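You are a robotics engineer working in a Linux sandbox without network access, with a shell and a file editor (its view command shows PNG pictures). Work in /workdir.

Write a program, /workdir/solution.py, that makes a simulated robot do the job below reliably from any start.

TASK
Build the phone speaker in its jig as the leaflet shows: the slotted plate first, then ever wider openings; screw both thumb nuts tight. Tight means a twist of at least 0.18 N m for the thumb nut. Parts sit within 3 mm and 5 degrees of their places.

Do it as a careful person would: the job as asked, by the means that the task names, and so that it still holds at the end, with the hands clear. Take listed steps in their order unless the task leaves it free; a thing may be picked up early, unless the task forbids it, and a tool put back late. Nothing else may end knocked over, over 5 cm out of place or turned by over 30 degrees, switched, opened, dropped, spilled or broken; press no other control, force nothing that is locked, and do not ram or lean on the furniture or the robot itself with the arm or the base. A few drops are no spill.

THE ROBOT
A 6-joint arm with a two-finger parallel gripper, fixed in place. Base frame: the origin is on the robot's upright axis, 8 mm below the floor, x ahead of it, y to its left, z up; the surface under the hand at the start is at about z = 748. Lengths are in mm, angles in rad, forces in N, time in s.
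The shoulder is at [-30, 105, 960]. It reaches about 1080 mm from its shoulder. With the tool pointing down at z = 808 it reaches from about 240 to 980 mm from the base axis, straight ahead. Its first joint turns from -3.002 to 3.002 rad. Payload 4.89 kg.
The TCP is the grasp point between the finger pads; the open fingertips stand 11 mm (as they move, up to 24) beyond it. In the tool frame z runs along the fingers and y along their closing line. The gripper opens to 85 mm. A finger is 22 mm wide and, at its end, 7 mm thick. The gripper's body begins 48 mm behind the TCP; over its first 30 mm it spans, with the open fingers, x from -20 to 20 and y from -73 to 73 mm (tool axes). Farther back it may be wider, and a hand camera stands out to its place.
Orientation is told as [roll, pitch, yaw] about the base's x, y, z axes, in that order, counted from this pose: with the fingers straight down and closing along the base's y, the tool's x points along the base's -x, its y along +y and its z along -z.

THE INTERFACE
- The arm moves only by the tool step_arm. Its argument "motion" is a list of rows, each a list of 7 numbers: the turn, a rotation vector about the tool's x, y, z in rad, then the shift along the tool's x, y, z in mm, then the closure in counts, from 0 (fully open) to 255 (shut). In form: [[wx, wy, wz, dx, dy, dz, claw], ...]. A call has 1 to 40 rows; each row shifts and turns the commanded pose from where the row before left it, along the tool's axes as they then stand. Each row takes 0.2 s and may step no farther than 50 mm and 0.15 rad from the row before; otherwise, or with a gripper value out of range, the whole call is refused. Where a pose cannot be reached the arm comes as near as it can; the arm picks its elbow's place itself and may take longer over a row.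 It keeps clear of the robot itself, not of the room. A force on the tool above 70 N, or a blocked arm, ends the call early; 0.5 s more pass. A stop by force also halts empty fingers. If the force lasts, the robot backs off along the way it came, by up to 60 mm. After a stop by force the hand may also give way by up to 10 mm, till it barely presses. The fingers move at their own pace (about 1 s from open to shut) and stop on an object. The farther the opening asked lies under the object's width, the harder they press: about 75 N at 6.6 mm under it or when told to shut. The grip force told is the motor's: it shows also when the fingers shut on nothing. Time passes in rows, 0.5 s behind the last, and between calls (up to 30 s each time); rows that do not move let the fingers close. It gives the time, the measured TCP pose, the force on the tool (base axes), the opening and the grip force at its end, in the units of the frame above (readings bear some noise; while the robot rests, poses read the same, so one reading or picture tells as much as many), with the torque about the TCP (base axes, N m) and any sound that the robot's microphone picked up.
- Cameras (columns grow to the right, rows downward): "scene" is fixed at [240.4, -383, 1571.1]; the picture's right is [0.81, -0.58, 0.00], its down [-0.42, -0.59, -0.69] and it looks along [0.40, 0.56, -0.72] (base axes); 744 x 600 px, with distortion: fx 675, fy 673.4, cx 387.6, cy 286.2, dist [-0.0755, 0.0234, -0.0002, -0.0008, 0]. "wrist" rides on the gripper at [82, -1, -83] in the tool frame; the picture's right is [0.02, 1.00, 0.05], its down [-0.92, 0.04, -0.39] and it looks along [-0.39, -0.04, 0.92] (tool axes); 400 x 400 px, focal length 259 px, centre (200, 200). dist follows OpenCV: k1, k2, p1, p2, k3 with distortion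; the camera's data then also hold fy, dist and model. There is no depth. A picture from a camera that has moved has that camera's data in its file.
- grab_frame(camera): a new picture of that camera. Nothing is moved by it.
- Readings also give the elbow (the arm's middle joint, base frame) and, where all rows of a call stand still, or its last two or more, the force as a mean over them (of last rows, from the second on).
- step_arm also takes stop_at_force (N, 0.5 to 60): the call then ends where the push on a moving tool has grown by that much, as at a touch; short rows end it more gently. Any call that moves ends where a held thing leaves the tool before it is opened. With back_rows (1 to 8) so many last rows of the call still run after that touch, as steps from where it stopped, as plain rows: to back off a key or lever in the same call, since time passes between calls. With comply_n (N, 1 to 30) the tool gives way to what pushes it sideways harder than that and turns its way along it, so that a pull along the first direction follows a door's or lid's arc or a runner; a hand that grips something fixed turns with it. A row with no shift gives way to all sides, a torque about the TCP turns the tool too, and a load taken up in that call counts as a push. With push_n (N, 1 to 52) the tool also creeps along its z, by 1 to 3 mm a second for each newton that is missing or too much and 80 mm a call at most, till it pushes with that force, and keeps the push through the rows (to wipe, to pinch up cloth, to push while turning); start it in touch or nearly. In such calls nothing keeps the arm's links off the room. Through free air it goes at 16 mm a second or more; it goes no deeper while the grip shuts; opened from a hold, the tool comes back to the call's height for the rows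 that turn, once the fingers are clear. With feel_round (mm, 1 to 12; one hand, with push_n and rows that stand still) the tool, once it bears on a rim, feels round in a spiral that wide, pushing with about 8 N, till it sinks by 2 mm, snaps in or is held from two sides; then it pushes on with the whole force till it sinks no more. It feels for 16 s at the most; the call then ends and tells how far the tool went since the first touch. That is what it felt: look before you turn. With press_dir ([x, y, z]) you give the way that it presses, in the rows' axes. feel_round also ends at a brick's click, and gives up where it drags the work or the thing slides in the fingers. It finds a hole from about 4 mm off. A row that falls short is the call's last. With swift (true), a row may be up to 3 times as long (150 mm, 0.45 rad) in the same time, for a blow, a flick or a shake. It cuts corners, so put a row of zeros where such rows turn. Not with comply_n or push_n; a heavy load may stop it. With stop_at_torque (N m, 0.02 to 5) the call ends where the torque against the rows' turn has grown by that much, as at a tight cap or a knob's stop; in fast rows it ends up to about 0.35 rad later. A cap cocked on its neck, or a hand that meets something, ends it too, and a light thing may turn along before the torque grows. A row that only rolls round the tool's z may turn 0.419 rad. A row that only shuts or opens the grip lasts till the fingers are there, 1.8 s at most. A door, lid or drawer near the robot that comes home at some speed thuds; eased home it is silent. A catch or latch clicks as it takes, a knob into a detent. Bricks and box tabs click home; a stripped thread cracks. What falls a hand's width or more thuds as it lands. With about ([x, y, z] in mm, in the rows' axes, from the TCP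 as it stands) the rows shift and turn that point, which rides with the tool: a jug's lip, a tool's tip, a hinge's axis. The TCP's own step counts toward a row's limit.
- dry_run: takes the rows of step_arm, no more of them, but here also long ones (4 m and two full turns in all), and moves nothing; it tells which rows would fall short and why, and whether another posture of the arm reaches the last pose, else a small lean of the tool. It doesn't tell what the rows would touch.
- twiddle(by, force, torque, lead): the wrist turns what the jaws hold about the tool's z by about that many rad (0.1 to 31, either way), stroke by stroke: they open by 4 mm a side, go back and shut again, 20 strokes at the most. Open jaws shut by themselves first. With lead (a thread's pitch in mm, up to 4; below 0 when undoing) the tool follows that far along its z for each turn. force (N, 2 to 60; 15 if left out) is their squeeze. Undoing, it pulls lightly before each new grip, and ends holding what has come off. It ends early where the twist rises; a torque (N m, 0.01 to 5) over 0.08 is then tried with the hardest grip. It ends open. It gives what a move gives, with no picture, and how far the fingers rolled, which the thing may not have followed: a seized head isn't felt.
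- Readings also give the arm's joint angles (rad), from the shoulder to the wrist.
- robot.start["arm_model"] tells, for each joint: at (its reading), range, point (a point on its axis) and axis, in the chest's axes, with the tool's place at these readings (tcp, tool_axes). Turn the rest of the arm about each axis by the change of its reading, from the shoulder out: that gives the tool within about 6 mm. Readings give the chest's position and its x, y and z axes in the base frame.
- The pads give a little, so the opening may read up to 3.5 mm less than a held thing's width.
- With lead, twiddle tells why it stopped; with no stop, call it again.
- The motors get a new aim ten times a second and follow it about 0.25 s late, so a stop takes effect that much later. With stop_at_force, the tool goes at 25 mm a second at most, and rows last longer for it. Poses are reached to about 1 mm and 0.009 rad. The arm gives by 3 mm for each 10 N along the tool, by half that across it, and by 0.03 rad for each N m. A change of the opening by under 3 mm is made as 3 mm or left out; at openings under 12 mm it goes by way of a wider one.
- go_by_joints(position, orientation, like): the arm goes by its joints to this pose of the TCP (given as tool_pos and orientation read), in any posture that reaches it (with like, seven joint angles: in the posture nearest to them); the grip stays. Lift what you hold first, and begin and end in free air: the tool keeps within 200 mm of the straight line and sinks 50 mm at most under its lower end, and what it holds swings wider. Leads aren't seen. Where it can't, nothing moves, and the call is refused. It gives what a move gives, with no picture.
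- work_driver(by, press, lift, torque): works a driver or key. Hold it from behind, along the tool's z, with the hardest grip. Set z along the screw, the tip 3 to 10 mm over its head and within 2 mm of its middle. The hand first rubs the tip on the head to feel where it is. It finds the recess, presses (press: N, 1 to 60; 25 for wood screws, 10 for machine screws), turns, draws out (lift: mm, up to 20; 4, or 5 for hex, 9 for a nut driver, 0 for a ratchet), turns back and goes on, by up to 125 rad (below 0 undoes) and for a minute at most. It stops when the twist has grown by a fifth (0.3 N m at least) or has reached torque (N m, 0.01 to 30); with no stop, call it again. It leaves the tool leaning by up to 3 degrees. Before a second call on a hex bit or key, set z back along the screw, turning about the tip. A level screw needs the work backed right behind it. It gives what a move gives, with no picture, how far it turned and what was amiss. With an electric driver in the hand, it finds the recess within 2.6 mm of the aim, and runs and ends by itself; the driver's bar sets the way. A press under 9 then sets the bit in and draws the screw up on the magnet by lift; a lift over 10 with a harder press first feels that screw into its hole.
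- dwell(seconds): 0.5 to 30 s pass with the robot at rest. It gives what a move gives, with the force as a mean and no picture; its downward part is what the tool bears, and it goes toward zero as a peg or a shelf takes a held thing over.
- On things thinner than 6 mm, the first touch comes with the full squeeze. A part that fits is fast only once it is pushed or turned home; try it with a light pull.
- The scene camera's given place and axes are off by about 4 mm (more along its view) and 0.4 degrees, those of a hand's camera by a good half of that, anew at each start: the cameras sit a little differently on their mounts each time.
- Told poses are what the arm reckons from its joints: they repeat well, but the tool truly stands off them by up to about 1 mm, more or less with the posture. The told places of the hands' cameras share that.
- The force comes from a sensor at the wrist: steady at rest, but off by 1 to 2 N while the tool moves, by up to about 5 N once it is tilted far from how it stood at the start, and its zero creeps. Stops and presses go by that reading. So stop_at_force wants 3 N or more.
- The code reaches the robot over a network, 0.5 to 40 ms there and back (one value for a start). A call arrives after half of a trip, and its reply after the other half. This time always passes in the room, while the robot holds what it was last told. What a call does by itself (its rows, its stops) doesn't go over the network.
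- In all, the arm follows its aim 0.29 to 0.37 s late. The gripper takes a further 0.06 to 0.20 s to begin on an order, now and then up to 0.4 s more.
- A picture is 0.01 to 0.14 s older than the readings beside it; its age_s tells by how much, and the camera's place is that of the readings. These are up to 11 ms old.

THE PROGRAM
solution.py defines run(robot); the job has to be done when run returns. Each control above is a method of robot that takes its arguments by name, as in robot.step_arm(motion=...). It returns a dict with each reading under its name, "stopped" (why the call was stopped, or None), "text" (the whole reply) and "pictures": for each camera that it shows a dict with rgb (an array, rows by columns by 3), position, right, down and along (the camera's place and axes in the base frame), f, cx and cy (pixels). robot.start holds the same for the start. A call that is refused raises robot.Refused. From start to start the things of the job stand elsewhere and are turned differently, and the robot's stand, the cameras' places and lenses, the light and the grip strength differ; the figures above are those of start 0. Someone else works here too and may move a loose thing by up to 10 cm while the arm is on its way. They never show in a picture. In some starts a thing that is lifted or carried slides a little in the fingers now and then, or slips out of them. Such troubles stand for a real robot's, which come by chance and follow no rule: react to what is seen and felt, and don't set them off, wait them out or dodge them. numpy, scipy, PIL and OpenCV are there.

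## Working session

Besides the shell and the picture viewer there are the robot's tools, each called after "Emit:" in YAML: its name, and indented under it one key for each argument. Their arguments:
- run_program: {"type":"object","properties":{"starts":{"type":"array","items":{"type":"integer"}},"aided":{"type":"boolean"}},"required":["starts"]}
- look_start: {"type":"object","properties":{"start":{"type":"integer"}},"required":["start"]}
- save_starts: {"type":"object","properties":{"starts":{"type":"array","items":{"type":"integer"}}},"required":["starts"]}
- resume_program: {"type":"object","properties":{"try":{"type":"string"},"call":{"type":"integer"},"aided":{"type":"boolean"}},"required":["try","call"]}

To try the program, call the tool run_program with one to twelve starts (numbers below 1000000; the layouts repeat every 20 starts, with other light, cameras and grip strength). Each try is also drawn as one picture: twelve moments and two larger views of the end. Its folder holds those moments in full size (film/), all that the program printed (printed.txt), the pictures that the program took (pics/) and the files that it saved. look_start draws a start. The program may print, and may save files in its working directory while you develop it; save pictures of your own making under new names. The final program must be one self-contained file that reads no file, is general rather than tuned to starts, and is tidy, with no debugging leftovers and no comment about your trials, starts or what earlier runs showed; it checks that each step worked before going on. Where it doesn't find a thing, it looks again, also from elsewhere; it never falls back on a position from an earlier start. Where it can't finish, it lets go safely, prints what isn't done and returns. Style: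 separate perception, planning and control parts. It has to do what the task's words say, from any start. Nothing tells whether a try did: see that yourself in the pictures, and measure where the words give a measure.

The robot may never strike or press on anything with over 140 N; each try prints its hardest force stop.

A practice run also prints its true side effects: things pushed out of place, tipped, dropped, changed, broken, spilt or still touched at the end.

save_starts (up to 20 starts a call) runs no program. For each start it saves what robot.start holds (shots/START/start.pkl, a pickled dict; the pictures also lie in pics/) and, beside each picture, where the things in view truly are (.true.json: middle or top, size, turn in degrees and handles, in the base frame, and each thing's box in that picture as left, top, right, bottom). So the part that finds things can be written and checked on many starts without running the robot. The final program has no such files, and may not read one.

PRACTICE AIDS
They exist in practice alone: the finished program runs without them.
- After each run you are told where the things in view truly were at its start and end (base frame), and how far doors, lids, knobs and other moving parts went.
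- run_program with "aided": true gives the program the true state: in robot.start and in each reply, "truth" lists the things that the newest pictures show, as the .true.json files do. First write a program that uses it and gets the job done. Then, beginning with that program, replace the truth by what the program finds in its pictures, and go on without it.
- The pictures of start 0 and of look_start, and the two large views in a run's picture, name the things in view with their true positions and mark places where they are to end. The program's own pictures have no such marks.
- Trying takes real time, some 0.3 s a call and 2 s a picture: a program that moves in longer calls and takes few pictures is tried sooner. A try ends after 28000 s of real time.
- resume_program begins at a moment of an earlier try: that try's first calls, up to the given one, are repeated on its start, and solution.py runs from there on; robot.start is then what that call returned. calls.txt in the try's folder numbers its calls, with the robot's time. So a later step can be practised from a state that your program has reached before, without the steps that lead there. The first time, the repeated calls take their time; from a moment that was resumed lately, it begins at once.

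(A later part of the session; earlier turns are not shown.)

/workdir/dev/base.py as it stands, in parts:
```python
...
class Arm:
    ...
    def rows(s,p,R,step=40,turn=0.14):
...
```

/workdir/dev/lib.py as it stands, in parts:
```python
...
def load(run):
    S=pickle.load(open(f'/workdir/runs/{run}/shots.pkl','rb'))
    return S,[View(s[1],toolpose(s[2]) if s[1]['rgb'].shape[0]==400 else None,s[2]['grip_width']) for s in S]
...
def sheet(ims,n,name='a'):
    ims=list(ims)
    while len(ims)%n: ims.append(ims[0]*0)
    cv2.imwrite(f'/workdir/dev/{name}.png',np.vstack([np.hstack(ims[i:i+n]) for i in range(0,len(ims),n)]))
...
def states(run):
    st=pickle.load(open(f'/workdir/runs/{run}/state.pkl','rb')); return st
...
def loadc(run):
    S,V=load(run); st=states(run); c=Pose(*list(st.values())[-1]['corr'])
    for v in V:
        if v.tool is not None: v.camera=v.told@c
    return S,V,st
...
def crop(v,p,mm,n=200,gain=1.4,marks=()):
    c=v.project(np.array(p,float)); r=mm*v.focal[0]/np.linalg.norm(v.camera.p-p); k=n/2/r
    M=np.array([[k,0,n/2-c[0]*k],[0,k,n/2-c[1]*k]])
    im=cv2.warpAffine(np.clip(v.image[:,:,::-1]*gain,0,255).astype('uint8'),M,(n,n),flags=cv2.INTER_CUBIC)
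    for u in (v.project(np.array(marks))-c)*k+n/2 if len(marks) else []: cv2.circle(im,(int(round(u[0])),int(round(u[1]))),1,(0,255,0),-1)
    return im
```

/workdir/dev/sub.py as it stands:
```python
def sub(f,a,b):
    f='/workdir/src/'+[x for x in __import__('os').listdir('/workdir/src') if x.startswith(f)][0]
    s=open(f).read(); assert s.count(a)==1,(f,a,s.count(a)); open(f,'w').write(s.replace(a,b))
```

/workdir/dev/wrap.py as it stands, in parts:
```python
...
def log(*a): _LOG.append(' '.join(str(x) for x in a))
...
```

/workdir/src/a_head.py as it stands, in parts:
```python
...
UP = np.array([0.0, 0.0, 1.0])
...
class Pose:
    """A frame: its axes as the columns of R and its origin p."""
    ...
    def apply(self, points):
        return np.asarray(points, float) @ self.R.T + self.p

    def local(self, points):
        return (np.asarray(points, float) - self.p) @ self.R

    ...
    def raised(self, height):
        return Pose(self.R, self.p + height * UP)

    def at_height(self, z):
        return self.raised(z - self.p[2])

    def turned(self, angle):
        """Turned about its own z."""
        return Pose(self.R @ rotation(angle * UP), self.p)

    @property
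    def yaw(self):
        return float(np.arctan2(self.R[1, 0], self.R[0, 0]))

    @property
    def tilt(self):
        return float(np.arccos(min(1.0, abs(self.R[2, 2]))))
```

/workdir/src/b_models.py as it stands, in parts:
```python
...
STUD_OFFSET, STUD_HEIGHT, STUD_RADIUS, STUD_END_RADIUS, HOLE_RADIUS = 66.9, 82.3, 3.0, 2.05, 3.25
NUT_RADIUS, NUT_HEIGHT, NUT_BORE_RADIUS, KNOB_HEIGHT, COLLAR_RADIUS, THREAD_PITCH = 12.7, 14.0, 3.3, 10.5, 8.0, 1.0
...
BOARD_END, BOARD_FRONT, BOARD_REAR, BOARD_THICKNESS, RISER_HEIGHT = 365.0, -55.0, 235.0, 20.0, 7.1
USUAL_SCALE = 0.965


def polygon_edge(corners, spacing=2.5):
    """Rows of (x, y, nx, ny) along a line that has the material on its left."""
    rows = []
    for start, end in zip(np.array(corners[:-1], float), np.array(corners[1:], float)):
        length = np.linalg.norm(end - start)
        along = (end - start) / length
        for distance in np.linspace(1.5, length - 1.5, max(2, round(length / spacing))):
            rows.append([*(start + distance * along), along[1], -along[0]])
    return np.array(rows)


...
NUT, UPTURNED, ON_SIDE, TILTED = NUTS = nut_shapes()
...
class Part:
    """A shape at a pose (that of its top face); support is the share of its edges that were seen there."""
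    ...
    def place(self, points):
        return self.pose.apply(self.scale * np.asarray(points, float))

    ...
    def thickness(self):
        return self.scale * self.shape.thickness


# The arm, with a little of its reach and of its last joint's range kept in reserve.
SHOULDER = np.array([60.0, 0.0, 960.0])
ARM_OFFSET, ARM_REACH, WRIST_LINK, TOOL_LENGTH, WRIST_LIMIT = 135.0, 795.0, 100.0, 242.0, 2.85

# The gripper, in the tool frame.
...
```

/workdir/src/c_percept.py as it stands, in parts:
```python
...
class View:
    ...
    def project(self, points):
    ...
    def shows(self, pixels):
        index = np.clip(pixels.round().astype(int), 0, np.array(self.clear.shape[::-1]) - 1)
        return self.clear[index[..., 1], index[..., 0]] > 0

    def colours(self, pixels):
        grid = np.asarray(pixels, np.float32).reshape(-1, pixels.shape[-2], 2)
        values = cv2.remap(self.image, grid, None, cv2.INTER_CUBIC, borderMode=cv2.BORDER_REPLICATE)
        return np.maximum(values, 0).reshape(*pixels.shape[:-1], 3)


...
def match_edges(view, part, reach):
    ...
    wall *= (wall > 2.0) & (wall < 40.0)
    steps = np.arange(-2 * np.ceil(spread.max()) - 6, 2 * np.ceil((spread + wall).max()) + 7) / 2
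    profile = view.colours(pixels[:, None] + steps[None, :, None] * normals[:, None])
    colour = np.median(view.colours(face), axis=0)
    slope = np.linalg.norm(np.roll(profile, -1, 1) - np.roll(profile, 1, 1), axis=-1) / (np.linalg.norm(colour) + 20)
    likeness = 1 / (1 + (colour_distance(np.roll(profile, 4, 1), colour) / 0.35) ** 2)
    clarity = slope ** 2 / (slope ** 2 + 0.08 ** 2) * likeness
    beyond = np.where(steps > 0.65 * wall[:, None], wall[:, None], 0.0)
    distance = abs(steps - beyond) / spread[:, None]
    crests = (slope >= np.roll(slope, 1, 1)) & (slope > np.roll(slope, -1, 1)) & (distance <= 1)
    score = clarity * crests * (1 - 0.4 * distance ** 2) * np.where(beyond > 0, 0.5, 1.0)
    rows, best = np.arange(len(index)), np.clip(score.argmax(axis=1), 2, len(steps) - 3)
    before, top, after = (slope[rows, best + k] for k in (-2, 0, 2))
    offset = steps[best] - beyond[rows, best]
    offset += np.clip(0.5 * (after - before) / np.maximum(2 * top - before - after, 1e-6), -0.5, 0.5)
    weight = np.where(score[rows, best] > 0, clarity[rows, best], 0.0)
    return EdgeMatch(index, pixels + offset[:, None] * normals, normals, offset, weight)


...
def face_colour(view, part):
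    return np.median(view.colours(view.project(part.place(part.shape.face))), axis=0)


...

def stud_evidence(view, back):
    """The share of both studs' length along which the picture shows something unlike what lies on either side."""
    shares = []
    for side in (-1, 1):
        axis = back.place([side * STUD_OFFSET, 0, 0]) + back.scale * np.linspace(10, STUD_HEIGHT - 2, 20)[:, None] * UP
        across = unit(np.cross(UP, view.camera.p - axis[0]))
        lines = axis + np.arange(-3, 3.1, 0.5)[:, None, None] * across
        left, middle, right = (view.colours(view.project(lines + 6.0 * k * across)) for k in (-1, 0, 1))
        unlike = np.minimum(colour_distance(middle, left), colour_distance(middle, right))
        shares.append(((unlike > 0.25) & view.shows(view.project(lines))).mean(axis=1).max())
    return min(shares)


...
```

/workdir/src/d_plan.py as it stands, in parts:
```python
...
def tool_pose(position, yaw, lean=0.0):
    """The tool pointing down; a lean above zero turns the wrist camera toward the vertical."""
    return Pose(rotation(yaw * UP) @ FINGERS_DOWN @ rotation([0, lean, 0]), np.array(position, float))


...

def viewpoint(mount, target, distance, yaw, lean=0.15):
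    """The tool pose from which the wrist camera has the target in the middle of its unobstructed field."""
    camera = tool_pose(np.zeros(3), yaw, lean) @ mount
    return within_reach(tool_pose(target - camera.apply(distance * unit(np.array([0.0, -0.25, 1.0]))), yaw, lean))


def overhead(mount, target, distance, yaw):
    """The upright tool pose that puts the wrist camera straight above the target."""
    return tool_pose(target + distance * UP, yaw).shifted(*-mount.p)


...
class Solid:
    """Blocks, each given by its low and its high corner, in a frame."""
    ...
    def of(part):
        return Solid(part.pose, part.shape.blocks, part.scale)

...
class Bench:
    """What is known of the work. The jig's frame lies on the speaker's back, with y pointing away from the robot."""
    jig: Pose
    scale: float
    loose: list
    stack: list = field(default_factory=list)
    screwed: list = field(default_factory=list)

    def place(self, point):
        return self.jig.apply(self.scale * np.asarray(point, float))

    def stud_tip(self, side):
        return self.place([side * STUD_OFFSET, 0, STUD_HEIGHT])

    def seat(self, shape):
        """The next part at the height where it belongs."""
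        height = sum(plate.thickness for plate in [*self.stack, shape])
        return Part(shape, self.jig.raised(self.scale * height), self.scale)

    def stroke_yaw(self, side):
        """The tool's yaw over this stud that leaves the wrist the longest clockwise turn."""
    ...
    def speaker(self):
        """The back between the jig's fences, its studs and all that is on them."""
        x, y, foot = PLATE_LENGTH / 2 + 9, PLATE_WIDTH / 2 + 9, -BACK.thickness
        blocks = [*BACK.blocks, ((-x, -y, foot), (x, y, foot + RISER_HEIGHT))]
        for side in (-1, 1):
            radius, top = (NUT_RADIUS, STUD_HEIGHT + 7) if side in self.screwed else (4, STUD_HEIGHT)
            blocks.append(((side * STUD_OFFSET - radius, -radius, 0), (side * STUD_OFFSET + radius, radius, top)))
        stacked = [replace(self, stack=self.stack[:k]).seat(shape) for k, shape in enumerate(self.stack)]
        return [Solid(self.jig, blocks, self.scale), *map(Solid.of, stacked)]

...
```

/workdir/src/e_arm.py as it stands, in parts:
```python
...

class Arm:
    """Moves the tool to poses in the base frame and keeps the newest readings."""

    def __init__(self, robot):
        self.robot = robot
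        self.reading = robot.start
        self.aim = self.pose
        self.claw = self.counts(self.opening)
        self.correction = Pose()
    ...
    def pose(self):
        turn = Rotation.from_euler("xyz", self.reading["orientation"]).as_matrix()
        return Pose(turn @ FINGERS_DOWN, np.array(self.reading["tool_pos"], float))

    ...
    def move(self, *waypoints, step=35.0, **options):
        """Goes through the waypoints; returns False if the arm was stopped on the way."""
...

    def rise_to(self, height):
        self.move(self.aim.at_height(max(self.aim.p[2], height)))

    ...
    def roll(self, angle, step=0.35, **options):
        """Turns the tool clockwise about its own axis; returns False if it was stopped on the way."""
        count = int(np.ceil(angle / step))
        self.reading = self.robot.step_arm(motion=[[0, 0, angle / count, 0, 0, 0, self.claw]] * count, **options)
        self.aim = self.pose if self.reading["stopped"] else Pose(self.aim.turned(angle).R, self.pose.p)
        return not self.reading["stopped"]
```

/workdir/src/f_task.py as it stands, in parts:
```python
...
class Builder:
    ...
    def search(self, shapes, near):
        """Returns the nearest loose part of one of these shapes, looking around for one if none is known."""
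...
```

Emit:
run_program:
  starts: [120,121,124,125,134,135]
  aided: true

```text
start 120: the program ran to its end; ended at 1482 s after 792 calls; force stops 0; side effects: none; picture: runs/025_start120/film.png
truly, at the start (base frame, mm): phone slot plate middle [744.0, 349.0, 780.0], turned -74.0 degrees; horn plate middle [846.0, -62.0, 777.0], turned -68.0 degrees; horn plate middle [554.0, 290.0, 776.0], turned 139.0 degrees; horn plate middle [637.0, -73.0, 778.0], turned -56.0 degrees; horn plate middle [740.0, -66.0, 778.0], turned -76.0 degrees; horn plate middle [655.0, 343.0, 778.0], turned -73.0 degrees; horn plate middle [812.0, 161.0, 778.0], turned -88.0 degrees; horn plate middle [712.0, 142.0, 778.0], turned -77.0 degrees; thumb nut middle [591.0, 446.0, 774.0], turned 56.0 degrees; thumb nut middle [714.0, -204.0, 774.0], turned 5.0 degrees; speaker back middle [614.0, 120.0, 813.0], turned -77.0 degrees
truly, at the end (base frame, mm): phone slot plate middle [614.0, 120.0, 785.0], turned -77.0 degrees; horn plate middle [614.0, 121.0, 795.0], turned -77.0 degrees; horn plate middle [614.0, 120.0, 804.0], turned 103.0 degrees; horn plate middle [615.0, 121.0, 812.0], turned 103.0 degrees; horn plate middle [614.0, 120.0, 821.0], turned -77.0 degrees; horn plate middle [615.0, 121.0, 830.0], turned -77.0 degrees; horn plate middle [614.0, 120.0, 839.0], turned -77.0 degrees; horn plate middle [615.0, 120.0, 848.0], turned -77.0 degrees; thumb nut middle [628.0, 56.0, 858.0], turned -139.0 degrees
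Not done: second thumb nut (the nut could not be screwed down).

start 121: the program ran to its end; ended at 831 s after 469 calls; force stops 0; side effects: none; picture: runs/025_start121/film.png
truly, at the start (base frame, mm): phone slot plate middle [583.0, 377.0, 781.0], turned 84.0 degrees; horn plate middle [751.0, 11.0, 780.0], turned 82.0 degrees; horn plate middle [505.0, 378.0, 780.0], turned -88.0 degrees; horn plate middle [731.0, 192.0, 780.0], turned -79.0 degrees; horn plate middle [541.0, -21.0, 780.0], turned 119.0 degrees; horn plate middle [701.0, 392.0, 780.0], turned 103.0 degrees; horn plate middle [625.0, 192.0, 780.0], turned -92.0 degrees; horn plate middle [662.0, -18.0, 780.0], turned 82.0 degrees; thumb nut middle [519.0, 492.0, 776.0], turned 83.0 degrees; thumb nut middle [616.0, -117.0, 776.0], turned 49.0 degrees; speaker back middle [531.0, 170.0, 815.0], turned -83.0 degrees
truly, at the end (base frame, mm): phone slot plate middle [531.0, 171.0, 786.0], turned -83.0 degrees; horn plate middle [530.0, 171.0, 796.0], turned 97.0 degrees; horn plate middle [531.0, 170.0, 805.0], turned -83.0 degrees; horn plate middle [531.0, 171.0, 814.0], turned -83.0 degrees; horn plate middle [531.0, 170.0, 823.0], turned -83.0 degrees; horn plate middle [531.0, 171.0, 831.0], turned 97.0 degrees; horn plate middle [531.0, 170.0, 840.0], turned -83.0 degrees; horn plate middle [531.0, 170.0, 849.0], turned 97.0 degrees; thumb nut middle [539.0, 106.0, 860.0], turned -106.0 degrees; thumb nut middle [523.0, 235.0, 860.0], turned 145.0 degrees; speaker back middle [531.0, 171.0, 815.0], turned -83.0 degrees; grey project board middle [618.0, 182.0, 763.0], turned -83.0 degrees; speaker leaflet middle [874.0, 248.0, 882.0], turned -84.0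 degrees
The speaker is built and both thumb nuts are tight.

start 124: the program ran to its end; ended at 663 s after 436 calls; force stops 0; side effects: none; picture: runs/025_start124/film.png
truly, at the start (base frame, mm): phone slot plate middle [499.0, 763.0, 768.0], turned -31.0 degrees; horn plate middle [753.0, 449.0, 766.0], turned 116.0 degrees; horn plate middle [656.0, 378.0, 766.0], turned -45.0 degrees; horn plate middle [376.0, 635.0, 766.0], turned -42.0 degrees; horn plate middle [611.0, 316.0, 766.0], turned 136.0 degrees; horn plate middle [618.0, 583.0, 766.0], turned 126.0 degrees; horn plate middle [446.0, 686.0, 766.0], turned 144.0 degrees; horn plate middle [555.0, 542.0, 766.0], turned -53.0 degrees; thumb nut middle [313.0, 751.0, 762.0], turned -175.0 degrees; thumb nut middle [698.0, 239.0, 762.0], turned -56.0 degrees
truly, at the end (base frame, mm): phone slot plate middle [475.0, 482.0, 773.0], turned -54.0 degrees; horn plate middle [474.0, 482.0, 783.0], turned 126.0 degrees; horn plate middle [474.0, 482.0, 792.0], turned -54.0 degrees; horn plate middle [475.0, 483.0, 801.0], turned -54.0 degrees; horn plate middle [475.0, 481.0, 810.0], turned 126.0 degrees; horn plate middle [475.0, 482.0, 819.0], turned 126.0 degrees; horn plate middle [475.0, 482.0, 828.0], turned 126.0 degrees; horn plate middle [475.0, 482.0, 836.0], turned -54.0 degrees; thumb nut middle [475.0, 481.0, 779.0], turned -54.0 degrees; thumb nut middle [514.0, 428.0, 847.0], turned 39.0 degrees
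Not done: second thumb nut (the thumb nut was not found).

start 125: the program ran to its end; ended at 699 s after 460 calls; force stops 0; side effects: none; picture: runs/025_start125/film.png
truly, at the start (base frame, mm): phone slot plate middle [763.0, 136.0, 773.0], turned 152.0 degrees; horn plate middle [846.0, 184.0, 772.0], turned 137.0 degrees; horn plate middle [473.0, 416.0, 772.0], turned -56.0 degrees; horn plate middle [735.0, 359.0, 772.0], turned -56.0 degrees; horn plate middle [557.0, 480.0, 772.0], turned -69.0 degrees; horn plate middle [682.0, 66.0, 770.0], turned 144.0 degrees; horn plate middle [636.0, 515.0, 772.0], turned 102.0 degrees; horn plate middle [665.0, 311.0, 772.0], turned -56.0 degrees; thumb nut middle [456.0, 522.0, 768.0], turned -69.0 degrees; thumb nut middle [777.0, 22.0, 768.0], turned 111.0 degrees; speaker back middle [585.0, 256.0, 806.0], turned -56.0 degrees; grey project board middle [655.0, 304.0, 756.0], turned -56.0 degrees
truly, at the end (base frame, mm): phone slot plate middle [585.0, 255.0, 778.0], turned -56.0 degrees; horn plate middle [584.0, 256.0, 788.0], turned -56.0 degrees; horn plate middle [584.0, 256.0, 797.0], turned -56.0 degrees; horn plate middle [584.0, 256.0, 805.0], turned -56.0 degrees; horn plate middle [584.0, 256.0, 814.0], turned -56.0 degrees; horn plate middle [584.0, 255.0, 822.0], turned -56.0 degrees; horn plate middle [585.0, 256.0, 831.0], turned 124.0 degrees; horn plate middle [585.0, 256.0, 839.0], turned -56.0 degrees; thumb nut middle [620.0, 203.0, 850.0], turned 145.0 degrees
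Not done: second thumb nut (the thumb nut was not found).

start 134: the program ran to its end; ended at 1618 s after 806 calls; force stops 0; side effects: none; picture: runs/025_start134/film.png
truly, at the start (base frame, mm): phone slot plate middle [534.0, -289.0, 773.0], turned 77.0 degrees; horn plate middle [720.0, -312.0, 772.0], turned -97.0 degrees; horn plate middle [604.0, 95.0, 772.0], turned -100.0 degrees; horn plate middle [756.0, -112.0, 772.0], turned 81.0 degrees; horn plate middle [710.0, 83.0, 772.0], turned 106.0 degrees; horn plate middle [788.0, 63.0, 772.0], turned -79.0 degrees; horn plate middle [628.0, -312.0, 772.0], turned -100.0 degrees; horn plate middle [669.0, -118.0, 772.0], turned -100.0 degrees; thumb nut middle [694.0, 189.0, 767.0], turned -174.0 degrees; thumb nut middle [539.0, -417.0, 767.0], turned 35.0 degrees; red tape gun middle [712.0, 618.0, 771.0], turned -3.0 degrees
truly, at the end (base frame, mm): phone slot plate middle [571.0, -102.0, 778.0], turned -101.0 degrees; horn plate middle [571.0, -101.0, 788.0], turned -101.0 degrees; horn plate middle [571.0, -102.0, 797.0], turned -101.0 degrees; horn plate middle [571.0, -102.0, 805.0], turned 79.0 degrees; horn plate middle [571.0, -102.0, 814.0], turned 79.0 degrees; horn plate middle [571.0, -102.0, 823.0], turned -101.0 degrees; horn plate middle [572.0, -102.0, 831.0], turned -101.0 degrees; horn plate middle [571.0, -102.0, 840.0], turned -101.0 degrees; thumb nut middle [572.0, -99.0, 796.0], turned 140.0 degrees; thumb nut middle [560.0, -165.0, 851.0], turned -85.0 degrees
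Not done: second thumb nut (the nut could not be screwed down).

start 135: the program ran to its end; ended at 1654 s after 818 calls; force stops 0; side effects: none; picture: runs/025_start135/film.png
truly, at the start (base frame, mm): phone slot plate middle [740.0, -293.0, 769.0], turned -98.0 degrees; horn plate middle [755.0, 77.0, 768.0], turned 96.0 degrees; horn plate middle [667.0, 89.0, 768.0], turned 87.0 degrees; horn plate middle [861.0, -117.0, 768.0], turned -82.0 degrees; horn plate middle [623.0, -310.0, 768.0], turned 67.0 degrees; horn plate middle [880.0, 85.0, 768.0], turned 71.0 degrees; horn plate middle [832.0, -328.0, 768.0], turned -96.0 degrees; horn plate middle [758.0, -115.0, 768.0], turned -97.0 degrees; thumb nut middle [753.0, 231.0, 763.0], turned -161.0 degrees; thumb nut middle [645.0, -418.0, 763.0], turned 98.0 degrees; speaker back middle [658.0, -103.0, 803.0], turned -97.0 degrees
truly, at the end (base frame, mm): phone slot plate middle [658.0, -103.0, 774.0], turned -98.0 degrees; horn plate middle [658.0, -103.0, 784.0], turned 82.0 degrees; horn plate middle [658.0, -103.0, 793.0], turned 82.0 degrees; horn plate middle [658.0, -103.0, 802.0], turned -98.0 degrees; horn plate middle [658.0, -103.0, 811.0], turned 82.0 degrees; horn plate middle [658.0, -103.0, 819.0], turned 83.0 degrees; horn plate middle [658.0, -102.0, 828.0], turned -98.0 degrees; horn plate middle [658.0, -103.0, 837.0], turned -97.0 degrees; thumb nut middle [658.0, -100.0, 780.0], turned 82.0 degrees; thumb nut middle [650.0, -168.0, 848.0], turned 150.0 degrees
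Not done: second thumb nut (the nut could not be screwed down).
```

```bash
cd /workdir && python dev/ns.py runs/025_* | cut -c1-700; cat > dev/where.py <<'E'
exec(open('/workdir/dev/lib.py').read())
import re
for d in sys.argv[1:]:
    run=d.split('/')[-1]; S=pickle.load(open(d+'/shots.pkl','rb')); st=states(run); jig=Pose(*list(st.values())[-1]['jig']); last=None; o=[]
    L=open(d+'/log.txt').read().splitlines(); on=False; seen=[]
    for l in L:
        on|=l.startswith('>> add_nut')
        z=re.search(r' p\[([^]]*)\]',l)
        if z: p=np.array(z.group(1).split(','),float)
        if not on: continue
        if l.startswith('!! start') and ('DROPPED' in l or 'left' in l): o.append('\n   drop %s at %s ->'%(l[-8:],jig.local(p).round()))
        if ' shot ' in l:
            k=int(l.split()[2])
            for t in S[k][3] or []:
                if t['name']=='thumb nut':
                    q=jig.local(t['centre']).round()
                    if all(np.linalg.norm(q-s)>4 for s in seen): seen.append(q); o.append(f"{q}t{t['tilt']}s{k}")
    print(run,*o)
E
python dev/where.py runs/025_* | sed 's/\. */ /g; s/  */ /g'
```

```text
025_start120 
  NUT N.00(t0 s58) [refit thumb nut is not where s59 l442] N.97(t0 s62) N.95 DROP; nut_is_down True  
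  NUT N.00(t0 s72) N.00 DROP; N.00(t0 s77) N.98 DROP; N.00(t0 s82) N.00 DROP; [pick there is no room for ha s86 l773] [pick there is no room for ha s89 l793] [pick there is no room for ha s100 l839] [pick there is no room for ha s111 l880] [pick there is no room for ha s122 l921] [pick there is no room for ha s133 l964] [pick there is no room for ha s144 l1003] [pick there is no room for ha s155 l1043] [pick there is no room for ha s166 l1085] [pick there is no room for ha s177 l1129] [pick there is no room for ha s180 l1147] [pick there is no room for ha s191 l1190] [pick there is no room for ha s202 l1231] [pick there is no room for ha s213 l1273] [pick there is no room for ha s224 l1319] 
025_start121 
  NUT N.00(t0 s58) N.00 DROP; N.00(t0 s62) N.99 DROP; N.00(t0 s67) N.99 DROP; U.97(t180 s72) U.97 U.97(t180 s74) put; S.97(t90 s79) S.97 S.97(t90 s81) put; N.00(t0 s86) N.97 H [-1.04 0.21 14.57] [ 1.1 -0. ]  -119.98 s1.00>  nut_is_down True  
  NUT N.00(t0 s98) N.99 DROP; nut_is_down True 
025_start124 
  NUT N.95(t0 s58) N.97 DROP; N.00(t0 s62) N.00 DROP; N.00(t0 s67) N.00 DROP; N.00(t0 s72) N.97 H [-0.68 0.04 13.56] [ 0.37 -0.12]  -119.94 s1.00>  nut_is_down True  
  NUT [search thumb nut was not fou s86 l742]
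025_start125 
  NUT N.98(t0 s58) [refit thumb nut is not where s59 l432] N.00(t0 s62) N.95 DROP; N.00(t0 s67) N.97 DROP; N.00(t0 s72) N.95 DROP; N.00(t0 s77) N.99 H [-0.66 -0.03 19.53] [-1.15 0.55]  -150.10 s1.00>  nut_is_down True  
  NUT [search thumb nut was not fou s91 l782]
025_start134 
  NUT N.95(t0 s58) N.88 DROP; N.00(t0 s62) N.97 [pick fingers did not close o s63 l484] N.88(t0 s67) N.88 DROP; [pick there is no room for ha s71 l540] U.84(t180 s74) U.88 U.88(t180 s76) [pick something is in fingers s76 l570] U.90(t180 s80) U.86 U.86(t180 s82) put; S.99(t90 s87) S.99 S.99(t90 s89) put; [pick there is no room for ha s92 l674] [pick there is no room for ha s95 l694] N.00(t0 s98) N.88 DROP; N.00(t0 s103) N.95 H [ 0.42 0.15 13.53] [0.17 1.06]  -105.39 s1.00>  nut_is_down True  
  NUT [pick there is no room for ha s108 l872] [pick there is no room for ha s111 l894] T.97(t115 s116) S.97 [refit thumb nut on its side  s118 l936] [pick there is no room for ha s123 l967] [pick there is no room for ha s130 l1004] [pick there is no room for ha s133 l1024] [pick there is no room for ha s144 l1070] [pick there is no room for ha s155 l1115] S.98(t115 s167) S.97 [refit thumb nut on its side  s169 l1177] [pick there is no room for ha s174 l1208] [pick there is no room for ha s179 l1239] [pick there is no room for ha s190 l1287] [pick there is no room for ha s201 l1333] [pick there is no room for ha s212 l1377] [pick there is no room for ha s223 l1422] [pick there is no room for
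025_start135 
  NUT N.85(t0 s58) T.97 put; N.80(t0 s63) N.85 DROP; [pick there is no room for ha s67 l491] N.93(t0 s70) N.80 DROP; N.98(t0 s75) [refit thumb nut is not where s76 l553] [pick there is no room for ha s78 l568] N.97(t0 s82) N.74 DROP; [pick there is no room for ha s85 l622] N.98(t0 s89) N.85 H [ 0.77 -0.09 12.23] [-0.34 -0.55]  -179.93 s0.85>  nut_is_down True  
  NUT [pick there is no room for ha s94 l753] [pick there is no room for ha s105 l797] [pick there is no room for ha s116 l842] [pick there is no room for ha s127 l885] [pick there is no room for ha s138 l931] [pick there is no room for ha s149 l973] [pick there is no room for ha s160 l1016] [pick there is no room for ha s171 l1061] [pick there is no room for ha s182 l1105] [pick there is no room for ha s193 l1148] [pick there is no room for ha s204 l1193] [pick there is no room for ha s215 l1236] [pick there is no room for ha s226 l1279] [pick there is no room for ha s237 l1323] [pick there is no room for ha s248 l1365] [pick there is no room for ha s259 l1408] [pick there is no room for ha
025_start120 [-323 50 -5 ]t0s56 [338 24 -5 ]t0s56 [291 40 -5 ]t0s59 [244 56 -5 ]t0s60 
 drop 19 of 19 at [ 66 -1 123 ] -> [66 -0 86 ]t0s64 [66 -0 79 ]t0s65 
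 drop 6 of 28 at [185 46 137 ] -> [240 49 -5 ]t0s74 
 drop 11 of 28 at [110 28 136 ] -> [157 58 -5 ]t0s79 
 drop 21 of 26 at [-66 -0 137 ] -> [-3 0 13 ]t90s84
025_start121 [-319 30 -4 ]t0s56 [297 47 -4 ]t0s56 
 drop 4 of 27 at [272 43 135 ] -> 
 drop 8 of 23 at [-175 20 135 ] -> [-226 24 -4 ]t0s64 
 drop 16 of 17 at [-171 19 136 ] -> [-199 -13 -4 ]t180s69 [-208 103 143 ]t143s75 [-192 99 -0 ]t90s76 [-207 104 149 ]t50s82 [-202 100 -4 ]t0s83 [ 66 1 104 ]t0s88 [66 1 84 ]t0s89 
 drop 29 of 29 at [-66 1 124 ] -> [-64 -0 85 ]t0s100
025_start124 [-312 32 -4 ]t0s56 [329 32 -4 ]t0s56 
 drop 25 of 28 at [198 16 135 ] -> [224 18 -4 ]t0s60 
 drop 15 of 19 at [ 66 -1 137 ] -> [ 1 -1 13 ]t90s64 
 drop 14 of 26 at [124 6 137 ] -> [145 33 -4 ]t0s69 [ 66 -1 104 ]t0s74 [66 -2 87 ]t0s75 [67 -1 81 ]t0s76
025_start125 [-292 45 -4 ]t0s56 [302 24 -4 ]t0s56 [275 74 -4 ]t0s59 [268 86 -4 ]t0s60 
 drop 3 of 20 at [-264 43 133 ] -> 
 drop 4 of 20 at [-238 39 133 ] -> 
 drop 13 of 18 at [ 65 -2 134 ] -> [-1 -1 25 ]t113s74 [ 63 -2 101 ]t0s79 [63 -2 84 ]t0s80 [63 -2 78 ]t0s81
025_start134 [-307 73 -4 ]t0s56 [316 22 -4 ]t0s56 
 drop 16 of 27 at [305 20 136 ] -> [270 13 -4 ]t180s60 [-298 161 -4 ]t0s64 
 drop 16 of 19 at [ 64 1 123 ] -> [-4 1 25 ]t115s69 [207 114 144 ]t143s83 [214 75 1 ]t90s84 [207 113 150 ]t50s90 [199 71 -4 ]t0s91 
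 drop 16 of 25 at [ 94 15 134 ] -> [115 27 -4 ]t0s100 [ 65 1 102 ]t0s105 [64 1 85 ]t0s106 [64 1 80 ]t0s107
025_start135 [-344 52 -5 ]t0s56 [314 24 -5 ]t0s56 [230 112 140 ]t30s60 [217 104 -5 ]t0s61 
 drop 16 of 19 at [ 65 -2 123 ] -> [-2 -2 12 ]t90s65 
 drop 13 of 26 at [129 44 137 ] -> [143 56 -5 ]t0s72 [158 43 -5 ]t0s76 [213 2 -5 ]t0s77 
 drop 20 of 26 at [213 3 135 ] -> [206 -3 -5 ]t0s84 [ 65 -1 103 ]t0s91 [65 -1 85 ]t0s92 [65 -1 80 ]t0s93
```

```bash
cd /workdir && cat > dev/slips.py <<'E'
import sys,re
for d in sys.argv[1:]:
    try: L=open(d+'/log.txt').read().splitlines()
    except OSError: continue
    cur='';job=''
    for i,l in enumerate(L):
        if l.startswith('>> add_'): job=l[7:]
        if l.startswith('>> '): cur=l.split()[1]
        if 'left the tool' in l and l.startswith('  #'): print(d[5:],job,cur,re.sub(r' p\[.*','',l)[:70])
E
python dev/slips.py runs/*
```

```text
005_start7     #139 t214.0 step13 
005_start7     #141 t214.7 step2 
005_start7     #184 t273.2 step18 {'stop_at_force': 12}
011_start100  set_nut_on_stud   #80 t438.8 step2 
012_start108 plate [horn plate 4] lower_onto_studs   #122 t179.6 step15 
012_start111 nut [1] start_thread   #233 t302.6 step28 
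012_start111 nut [1] start_thread   #247 t325.8 step21 
015_start123 nut [-1] put_down   #432 t681.1 step18 
016_start124 nut [1] start_thread   #268 t372.8 step17 
016_start124 nut [1] put_down   #484 t836.4 step20 
016_start126 nut [1] start_thread   #233 t315.1 step24 
017_start131 nut [-1] start_thread   #327 t488.2 step27 
024_start115 plate [horn plate 1] lower_onto_studs   #70 t108.8 step16 
024_start116 plate [horn plate 1] lower_onto_studs   #73 t125.0 step10 
024_start116 plate [horn plate 4] refit   #213 t342.4 step4 
025_start121 nut [1] start_thread   #254 t370.8 step19 
025_start124 nut [1] start_thread   #222 t306.1 step28 
025_start134 nut [1] start_thread   #233 t316.5 step19 
025_start135 nut [1] start_thread   #283 t422.1 step23 
```

```bash
cd /workdir && python - <<'E'
exec(open('/workdir/dev/lib.py').read())
ims=[]
for run,k0 in (('025_start120',84),('025_start124',64),('025_start125',74),('025_start134',69),('025_start135',65),('025_start121',58)):
    S,V,st=loadc(run); jig=Pose(*list(st.values())[-1]['jig']); c=jig.p+20*UP
    ok=[k for k in range(k0,min(len(V),k0+40)) if V[k].tool is not None and V[k].shows(V[k].project(c))]
    def off(k):
        d=jig.local(V[k].camera.p); return abs(d[1]/d[2])*3+abs(d[0]/d[2])
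    ok.sort(key=off); print(run,[(k,jig.local(V[k].camera.p).round()) for k in ok[:2]])
    ims.append(crop(V[ok[0]],c,50,300))
sheet(ims,3)
E
```

```text
025_start120 [(92, array([  9., -21., 324.])), (89, array([ 24., -20., 324.]))]
025_start124 [(76, array([-65.,  -2., 219.])), (64, array([ 66.,  -2., 220.]))]
025_start125 [(87, array([-24.,  20., 326.])), (81, array([-63.,  -2., 217.]))]
025_start134 [(100, array([ 64.,   1., 221.])), (72, array([ 64.,   1., 222.]))]
025_start135 [(97, array([  4., -22., 328.])), (88, array([  4., -22., 328.]))]
025_start121 [(96, array([ 20.,  19., 328.])), (83, array([ 65.,   2., 222.]))]
```

View /workdir/dev/a.png

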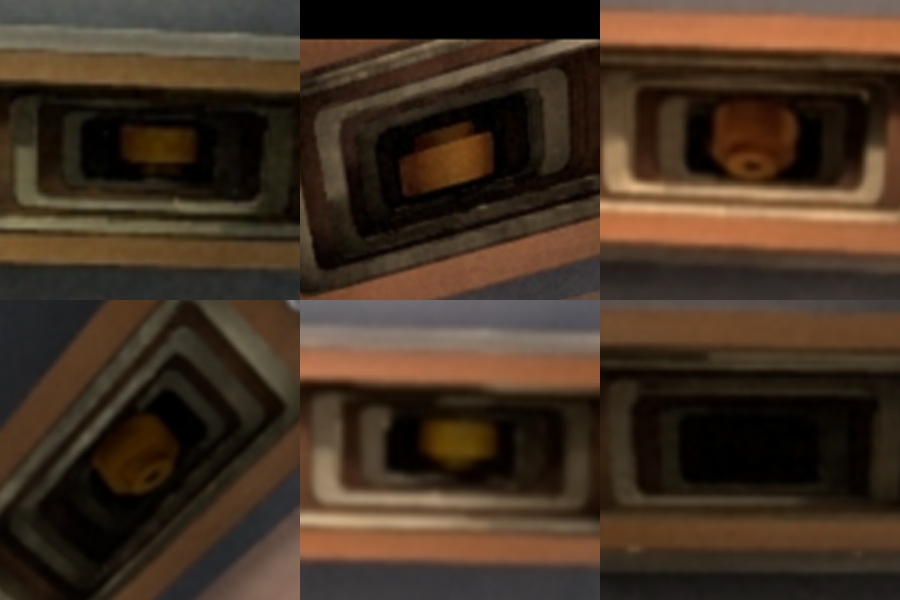

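```bash
cd /workdir && python - <<'E'
exec(open('dev/sub.py').read())
# models
sub('b','USUAL_SCALE = 0.965\n','USUAL_SCALE = 0.965\nSIDES = (1, -1)\n')
sub('b','''        for distance in np.linspace(1.5, length - 1.5, max(2, round(length / spacing))):
            rows.append([*(start + distance * along), along[1], -along[0]])''','''        for way in np.linspace(1.5, length - 1.5, max(2, round(length / spacing))):
            rows.append([*(start + way * along), along[1], -along[0]])''')
sub('b','''        return self.scale * self.shape.thickness

''','''        return self.scale * self.shape.thickness

    @property
    def middle(self):
        return self.pose.apply(-self.thickness / 2 * UP)

''')
# perception
sub('c','''    distance = abs(steps - beyond) / spread[:, None]
    crests = (slope >= np.roll(slope, 1, 1)) & (slope > np.roll(slope, -1, 1)) & (distance <= 1)
    score = clarity * crests * (1 - 0.4 * distance ** 2)''','''    remoteness = abs(steps - beyond) / spread[:, None]
    crests = (slope >= np.roll(slope, 1, 1)) & (slope > np.roll(slope, -1, 1)) & (remoteness <= 1)
    score = clarity * crests * (1 - 0.4 * remoteness ** 2)''')
sub('c','''def stud_evidence(view, back):''','''def throat_brightness(view, top):
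    """How bright the horn's throat is against its top plate. An empty throat lies in deep shade."""
    throat = top.place(list(product(range(-18, 19, 2), range(-4, 5, 2), [-45])))
    return float(np.percentile(view.colours(view.project(throat))[:, 0], 88) / face_colour(view, top)[0])


def stud_evidence(view, back):''')
# planning
sub('d','def viewpoint(mount, target, distance, yaw, lean=0.15):','def viewpoint(mount, target, stand_off, yaw, lean=0.15):')
sub('d','camera.apply(distance * unit','camera.apply(stand_off * unit')
sub('d','def overhead(mount, target, distance, yaw):','def overhead(mount, target, height, yaw):')
sub('d','tool_pose(target + distance * UP, yaw)','tool_pose(target + height * UP, yaw)')
sub('d','''    """What is known of the work. The jig's frame lies on the speaker's back, with y pointing away from the robot."""''','''    """What is known of the work. The jig's frame lies on the speaker's back, with y pointing away from the robot.

    `loose` has the parts that lie about, `stack` the shapes on the studs, `screwed` the sides whose stud has a nut,
    and `tight` those where that nut is tight.
    """''')
sub('d','''    screwed: list = field(default_factory=list)
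''','''    screwed: set = field(default_factory=set)
    tight: set = field(default_factory=set)
''')
sub('d','''    def seat(self, shape):
        """The next part at the height where it belongs."""
        height = sum(plate.thickness for plate in [*self.stack, shape])
        return Part(shape, self.jig.raised(self.scale * height), self.scale)
''','''    def seat(self, shape):
        """The part at the height where it belongs."""
        order = [*PLATES, NUT]
        height = sum(each.thickness for each in order[:order.index(shape) + 1])
        return Part(shape, self.jig.raised(self.scale * height), self.scale)
''')
sub('d','''    @property
    def floors(self):
        """The heights of the board, of the table under it and of the stack's top."""
        nut = self.seat(NUT)
        return self.board_height, self.board_height - self.scale * BOARD_THICKNESS, nut.pose.p[2] - nut.thickness
''','''    @property
    def stack_height(self):
        return self.jig.p[2] + self.scale * sum(shape.thickness for shape in self.stack)

    @property
    def floors(self):
        """The heights of the board, of the table under it and of the stack's top."""
        return self.board_height, self.board_height - self.scale * BOARD_THICKNESS, self.stack_height
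''')
sub('d','(NUT_RADIUS, STUD_HEIGHT + 7) if','(NUT_RADIUS, STUD_HEIGHT + NUT_HEIGHT) if')
sub('d','''        stacked = [replace(self, stack=self.stack[:k]).seat(shape) for k, shape in enumerate(self.stack)]
        return [Solid(self.jig, blocks, self.scale), *map(Solid.of, stacked)]''','''        return [Solid(self.jig, blocks, self.scale), *(Solid.of(self.seat(shape)) for shape in self.stack)]''')
# arm
sub('e','''class Arm:''','''class NutInHorn(Exception):
    """A nut has fallen into the horn, where the fingers cannot reach it."""


class Arm:''')
sub('e','''    @property
    def room_to_roll(self):''','''    @property
    def load(self):
        return -float(self.reading["force"][2])

    @property
    def room_to_roll(self):''')
sub('e','count = int(np.ceil(angle / step))','count = int(np.ceil(abs(angle) / step))')
sub('e','''    def rise_to(self, height):''','''    def pull_lightly(self, lift):
        """Lifts the tool a little and lowers it again; returns by how much its load grew."""
        start, loads = self.aim, []
        for height in (lift, 0.0):
            self.move(start.raised(height), step=1.0)
            self.reading = self.robot.dwell(seconds=1.0)
            loads.append(self.load)
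        return loads[0]

    def rise_to(self, height):''')
E
grep -n "mean force" runs/017_start131/log.txt | sed -n '1,200p' | sed -E 's/ p\[.* F\[/ F[/; s/ T\[[^]]*\]//' | awk 'NR%6==0' | head -30; python - <<'E'
import pickle
S=pickle.load(open('/workdir/runs/017_start131/shots.pkl','rb'))
print({k:(v if k!='text' else v[-200:]) for k,v in S[12][2].items()})
E
```

```text
113:  #63 t98.4 step1  F[-0.2,-0.9,-0.3] w59.2 g0.0 mean force: [0.06,-0.84,-0.25]
211:  #113 t155.2 step1  F[-0.3,0.3,0.1] w59.2 g0.1 mean force: [-0.39,0.25,0.0]
310:  #164 t213.6 step1  F[-0.5,0.0,0.1] w59.2 g0.1 mean force: [-0.18,-0.02,-0.06]
405:  #211 t267.0 step1  F[-0.6,-0.4,0.6] w59.2 g0.0 mean force: [-0.43,-0.6,0.43]
496:  #258 t350.5 step1  F[1.0,2.0,0.4] w24.0 g71.9 mean force: [0.69,0.98,0.46]
514:  #276 t404.3 step1  F[-0.1,-1.0,0.3] w23.6 g69.1 mean force: [-0.16,-0.95,0.21]
561:  #312 t464.5 step10  F[-0.5,-1.0,0.0] w85.2 g0.1 mean force: [-0.63,-1.34,-0.11]
606:  #333 t501.2 step27  F[-0.5,-0.2,0.4] w85.2 g0.1 mean force: [-0.48,-0.45,0.33]
654:  #361 t560.0 step1  F[-0.1,-0.5,-0.1] w34.0 g0.0 mean force: [-0.42,-0.65,0.8]
671:  #378 t611.6 step1  F[0.0,-0.4,0.0] w34.0 g0.0 mean force: [-0.23,-0.6,-0.02]
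{'stopped': None, 'text': ".573, -1.768]\nelbow: [155.0, -6.0, 1373.8]\njoints allow a turn about the tool's z of: [4.712, -1.222]\nchest position: [0.0, -0.0, 960.0]\nchest axes: [[1.0, 0.0, 0.0], [0.0, 1.0, 0.0], [0.0, 0.0, 1.0]]", 't': 62.6, 'tool_pos': [547.3, 69.0, 857.2], 'orientation': [0.008, 0.0, 1.634], 'force': [0.8, -0.8, 0.2], 'torque': [0.13, 0.04, -0.02], 'grip_width': 14.8, 'grip_force': 75.4, 'joint angles': [-0.134, 0.227, 0.0, 2.119, 2.337, 1.573, -1.768], 'elbow': [155.0, -6.0, 1373.8], "joints allow a turn about the tool's z of": [4.712, -1.222], 'chest position': [0.0, -0.0, 960.0], 'chest axes': [[1.0, 0.0, 0.0], [0.0, 1.0, 0.0], [0.0, 0.0, 1.0]]}
```

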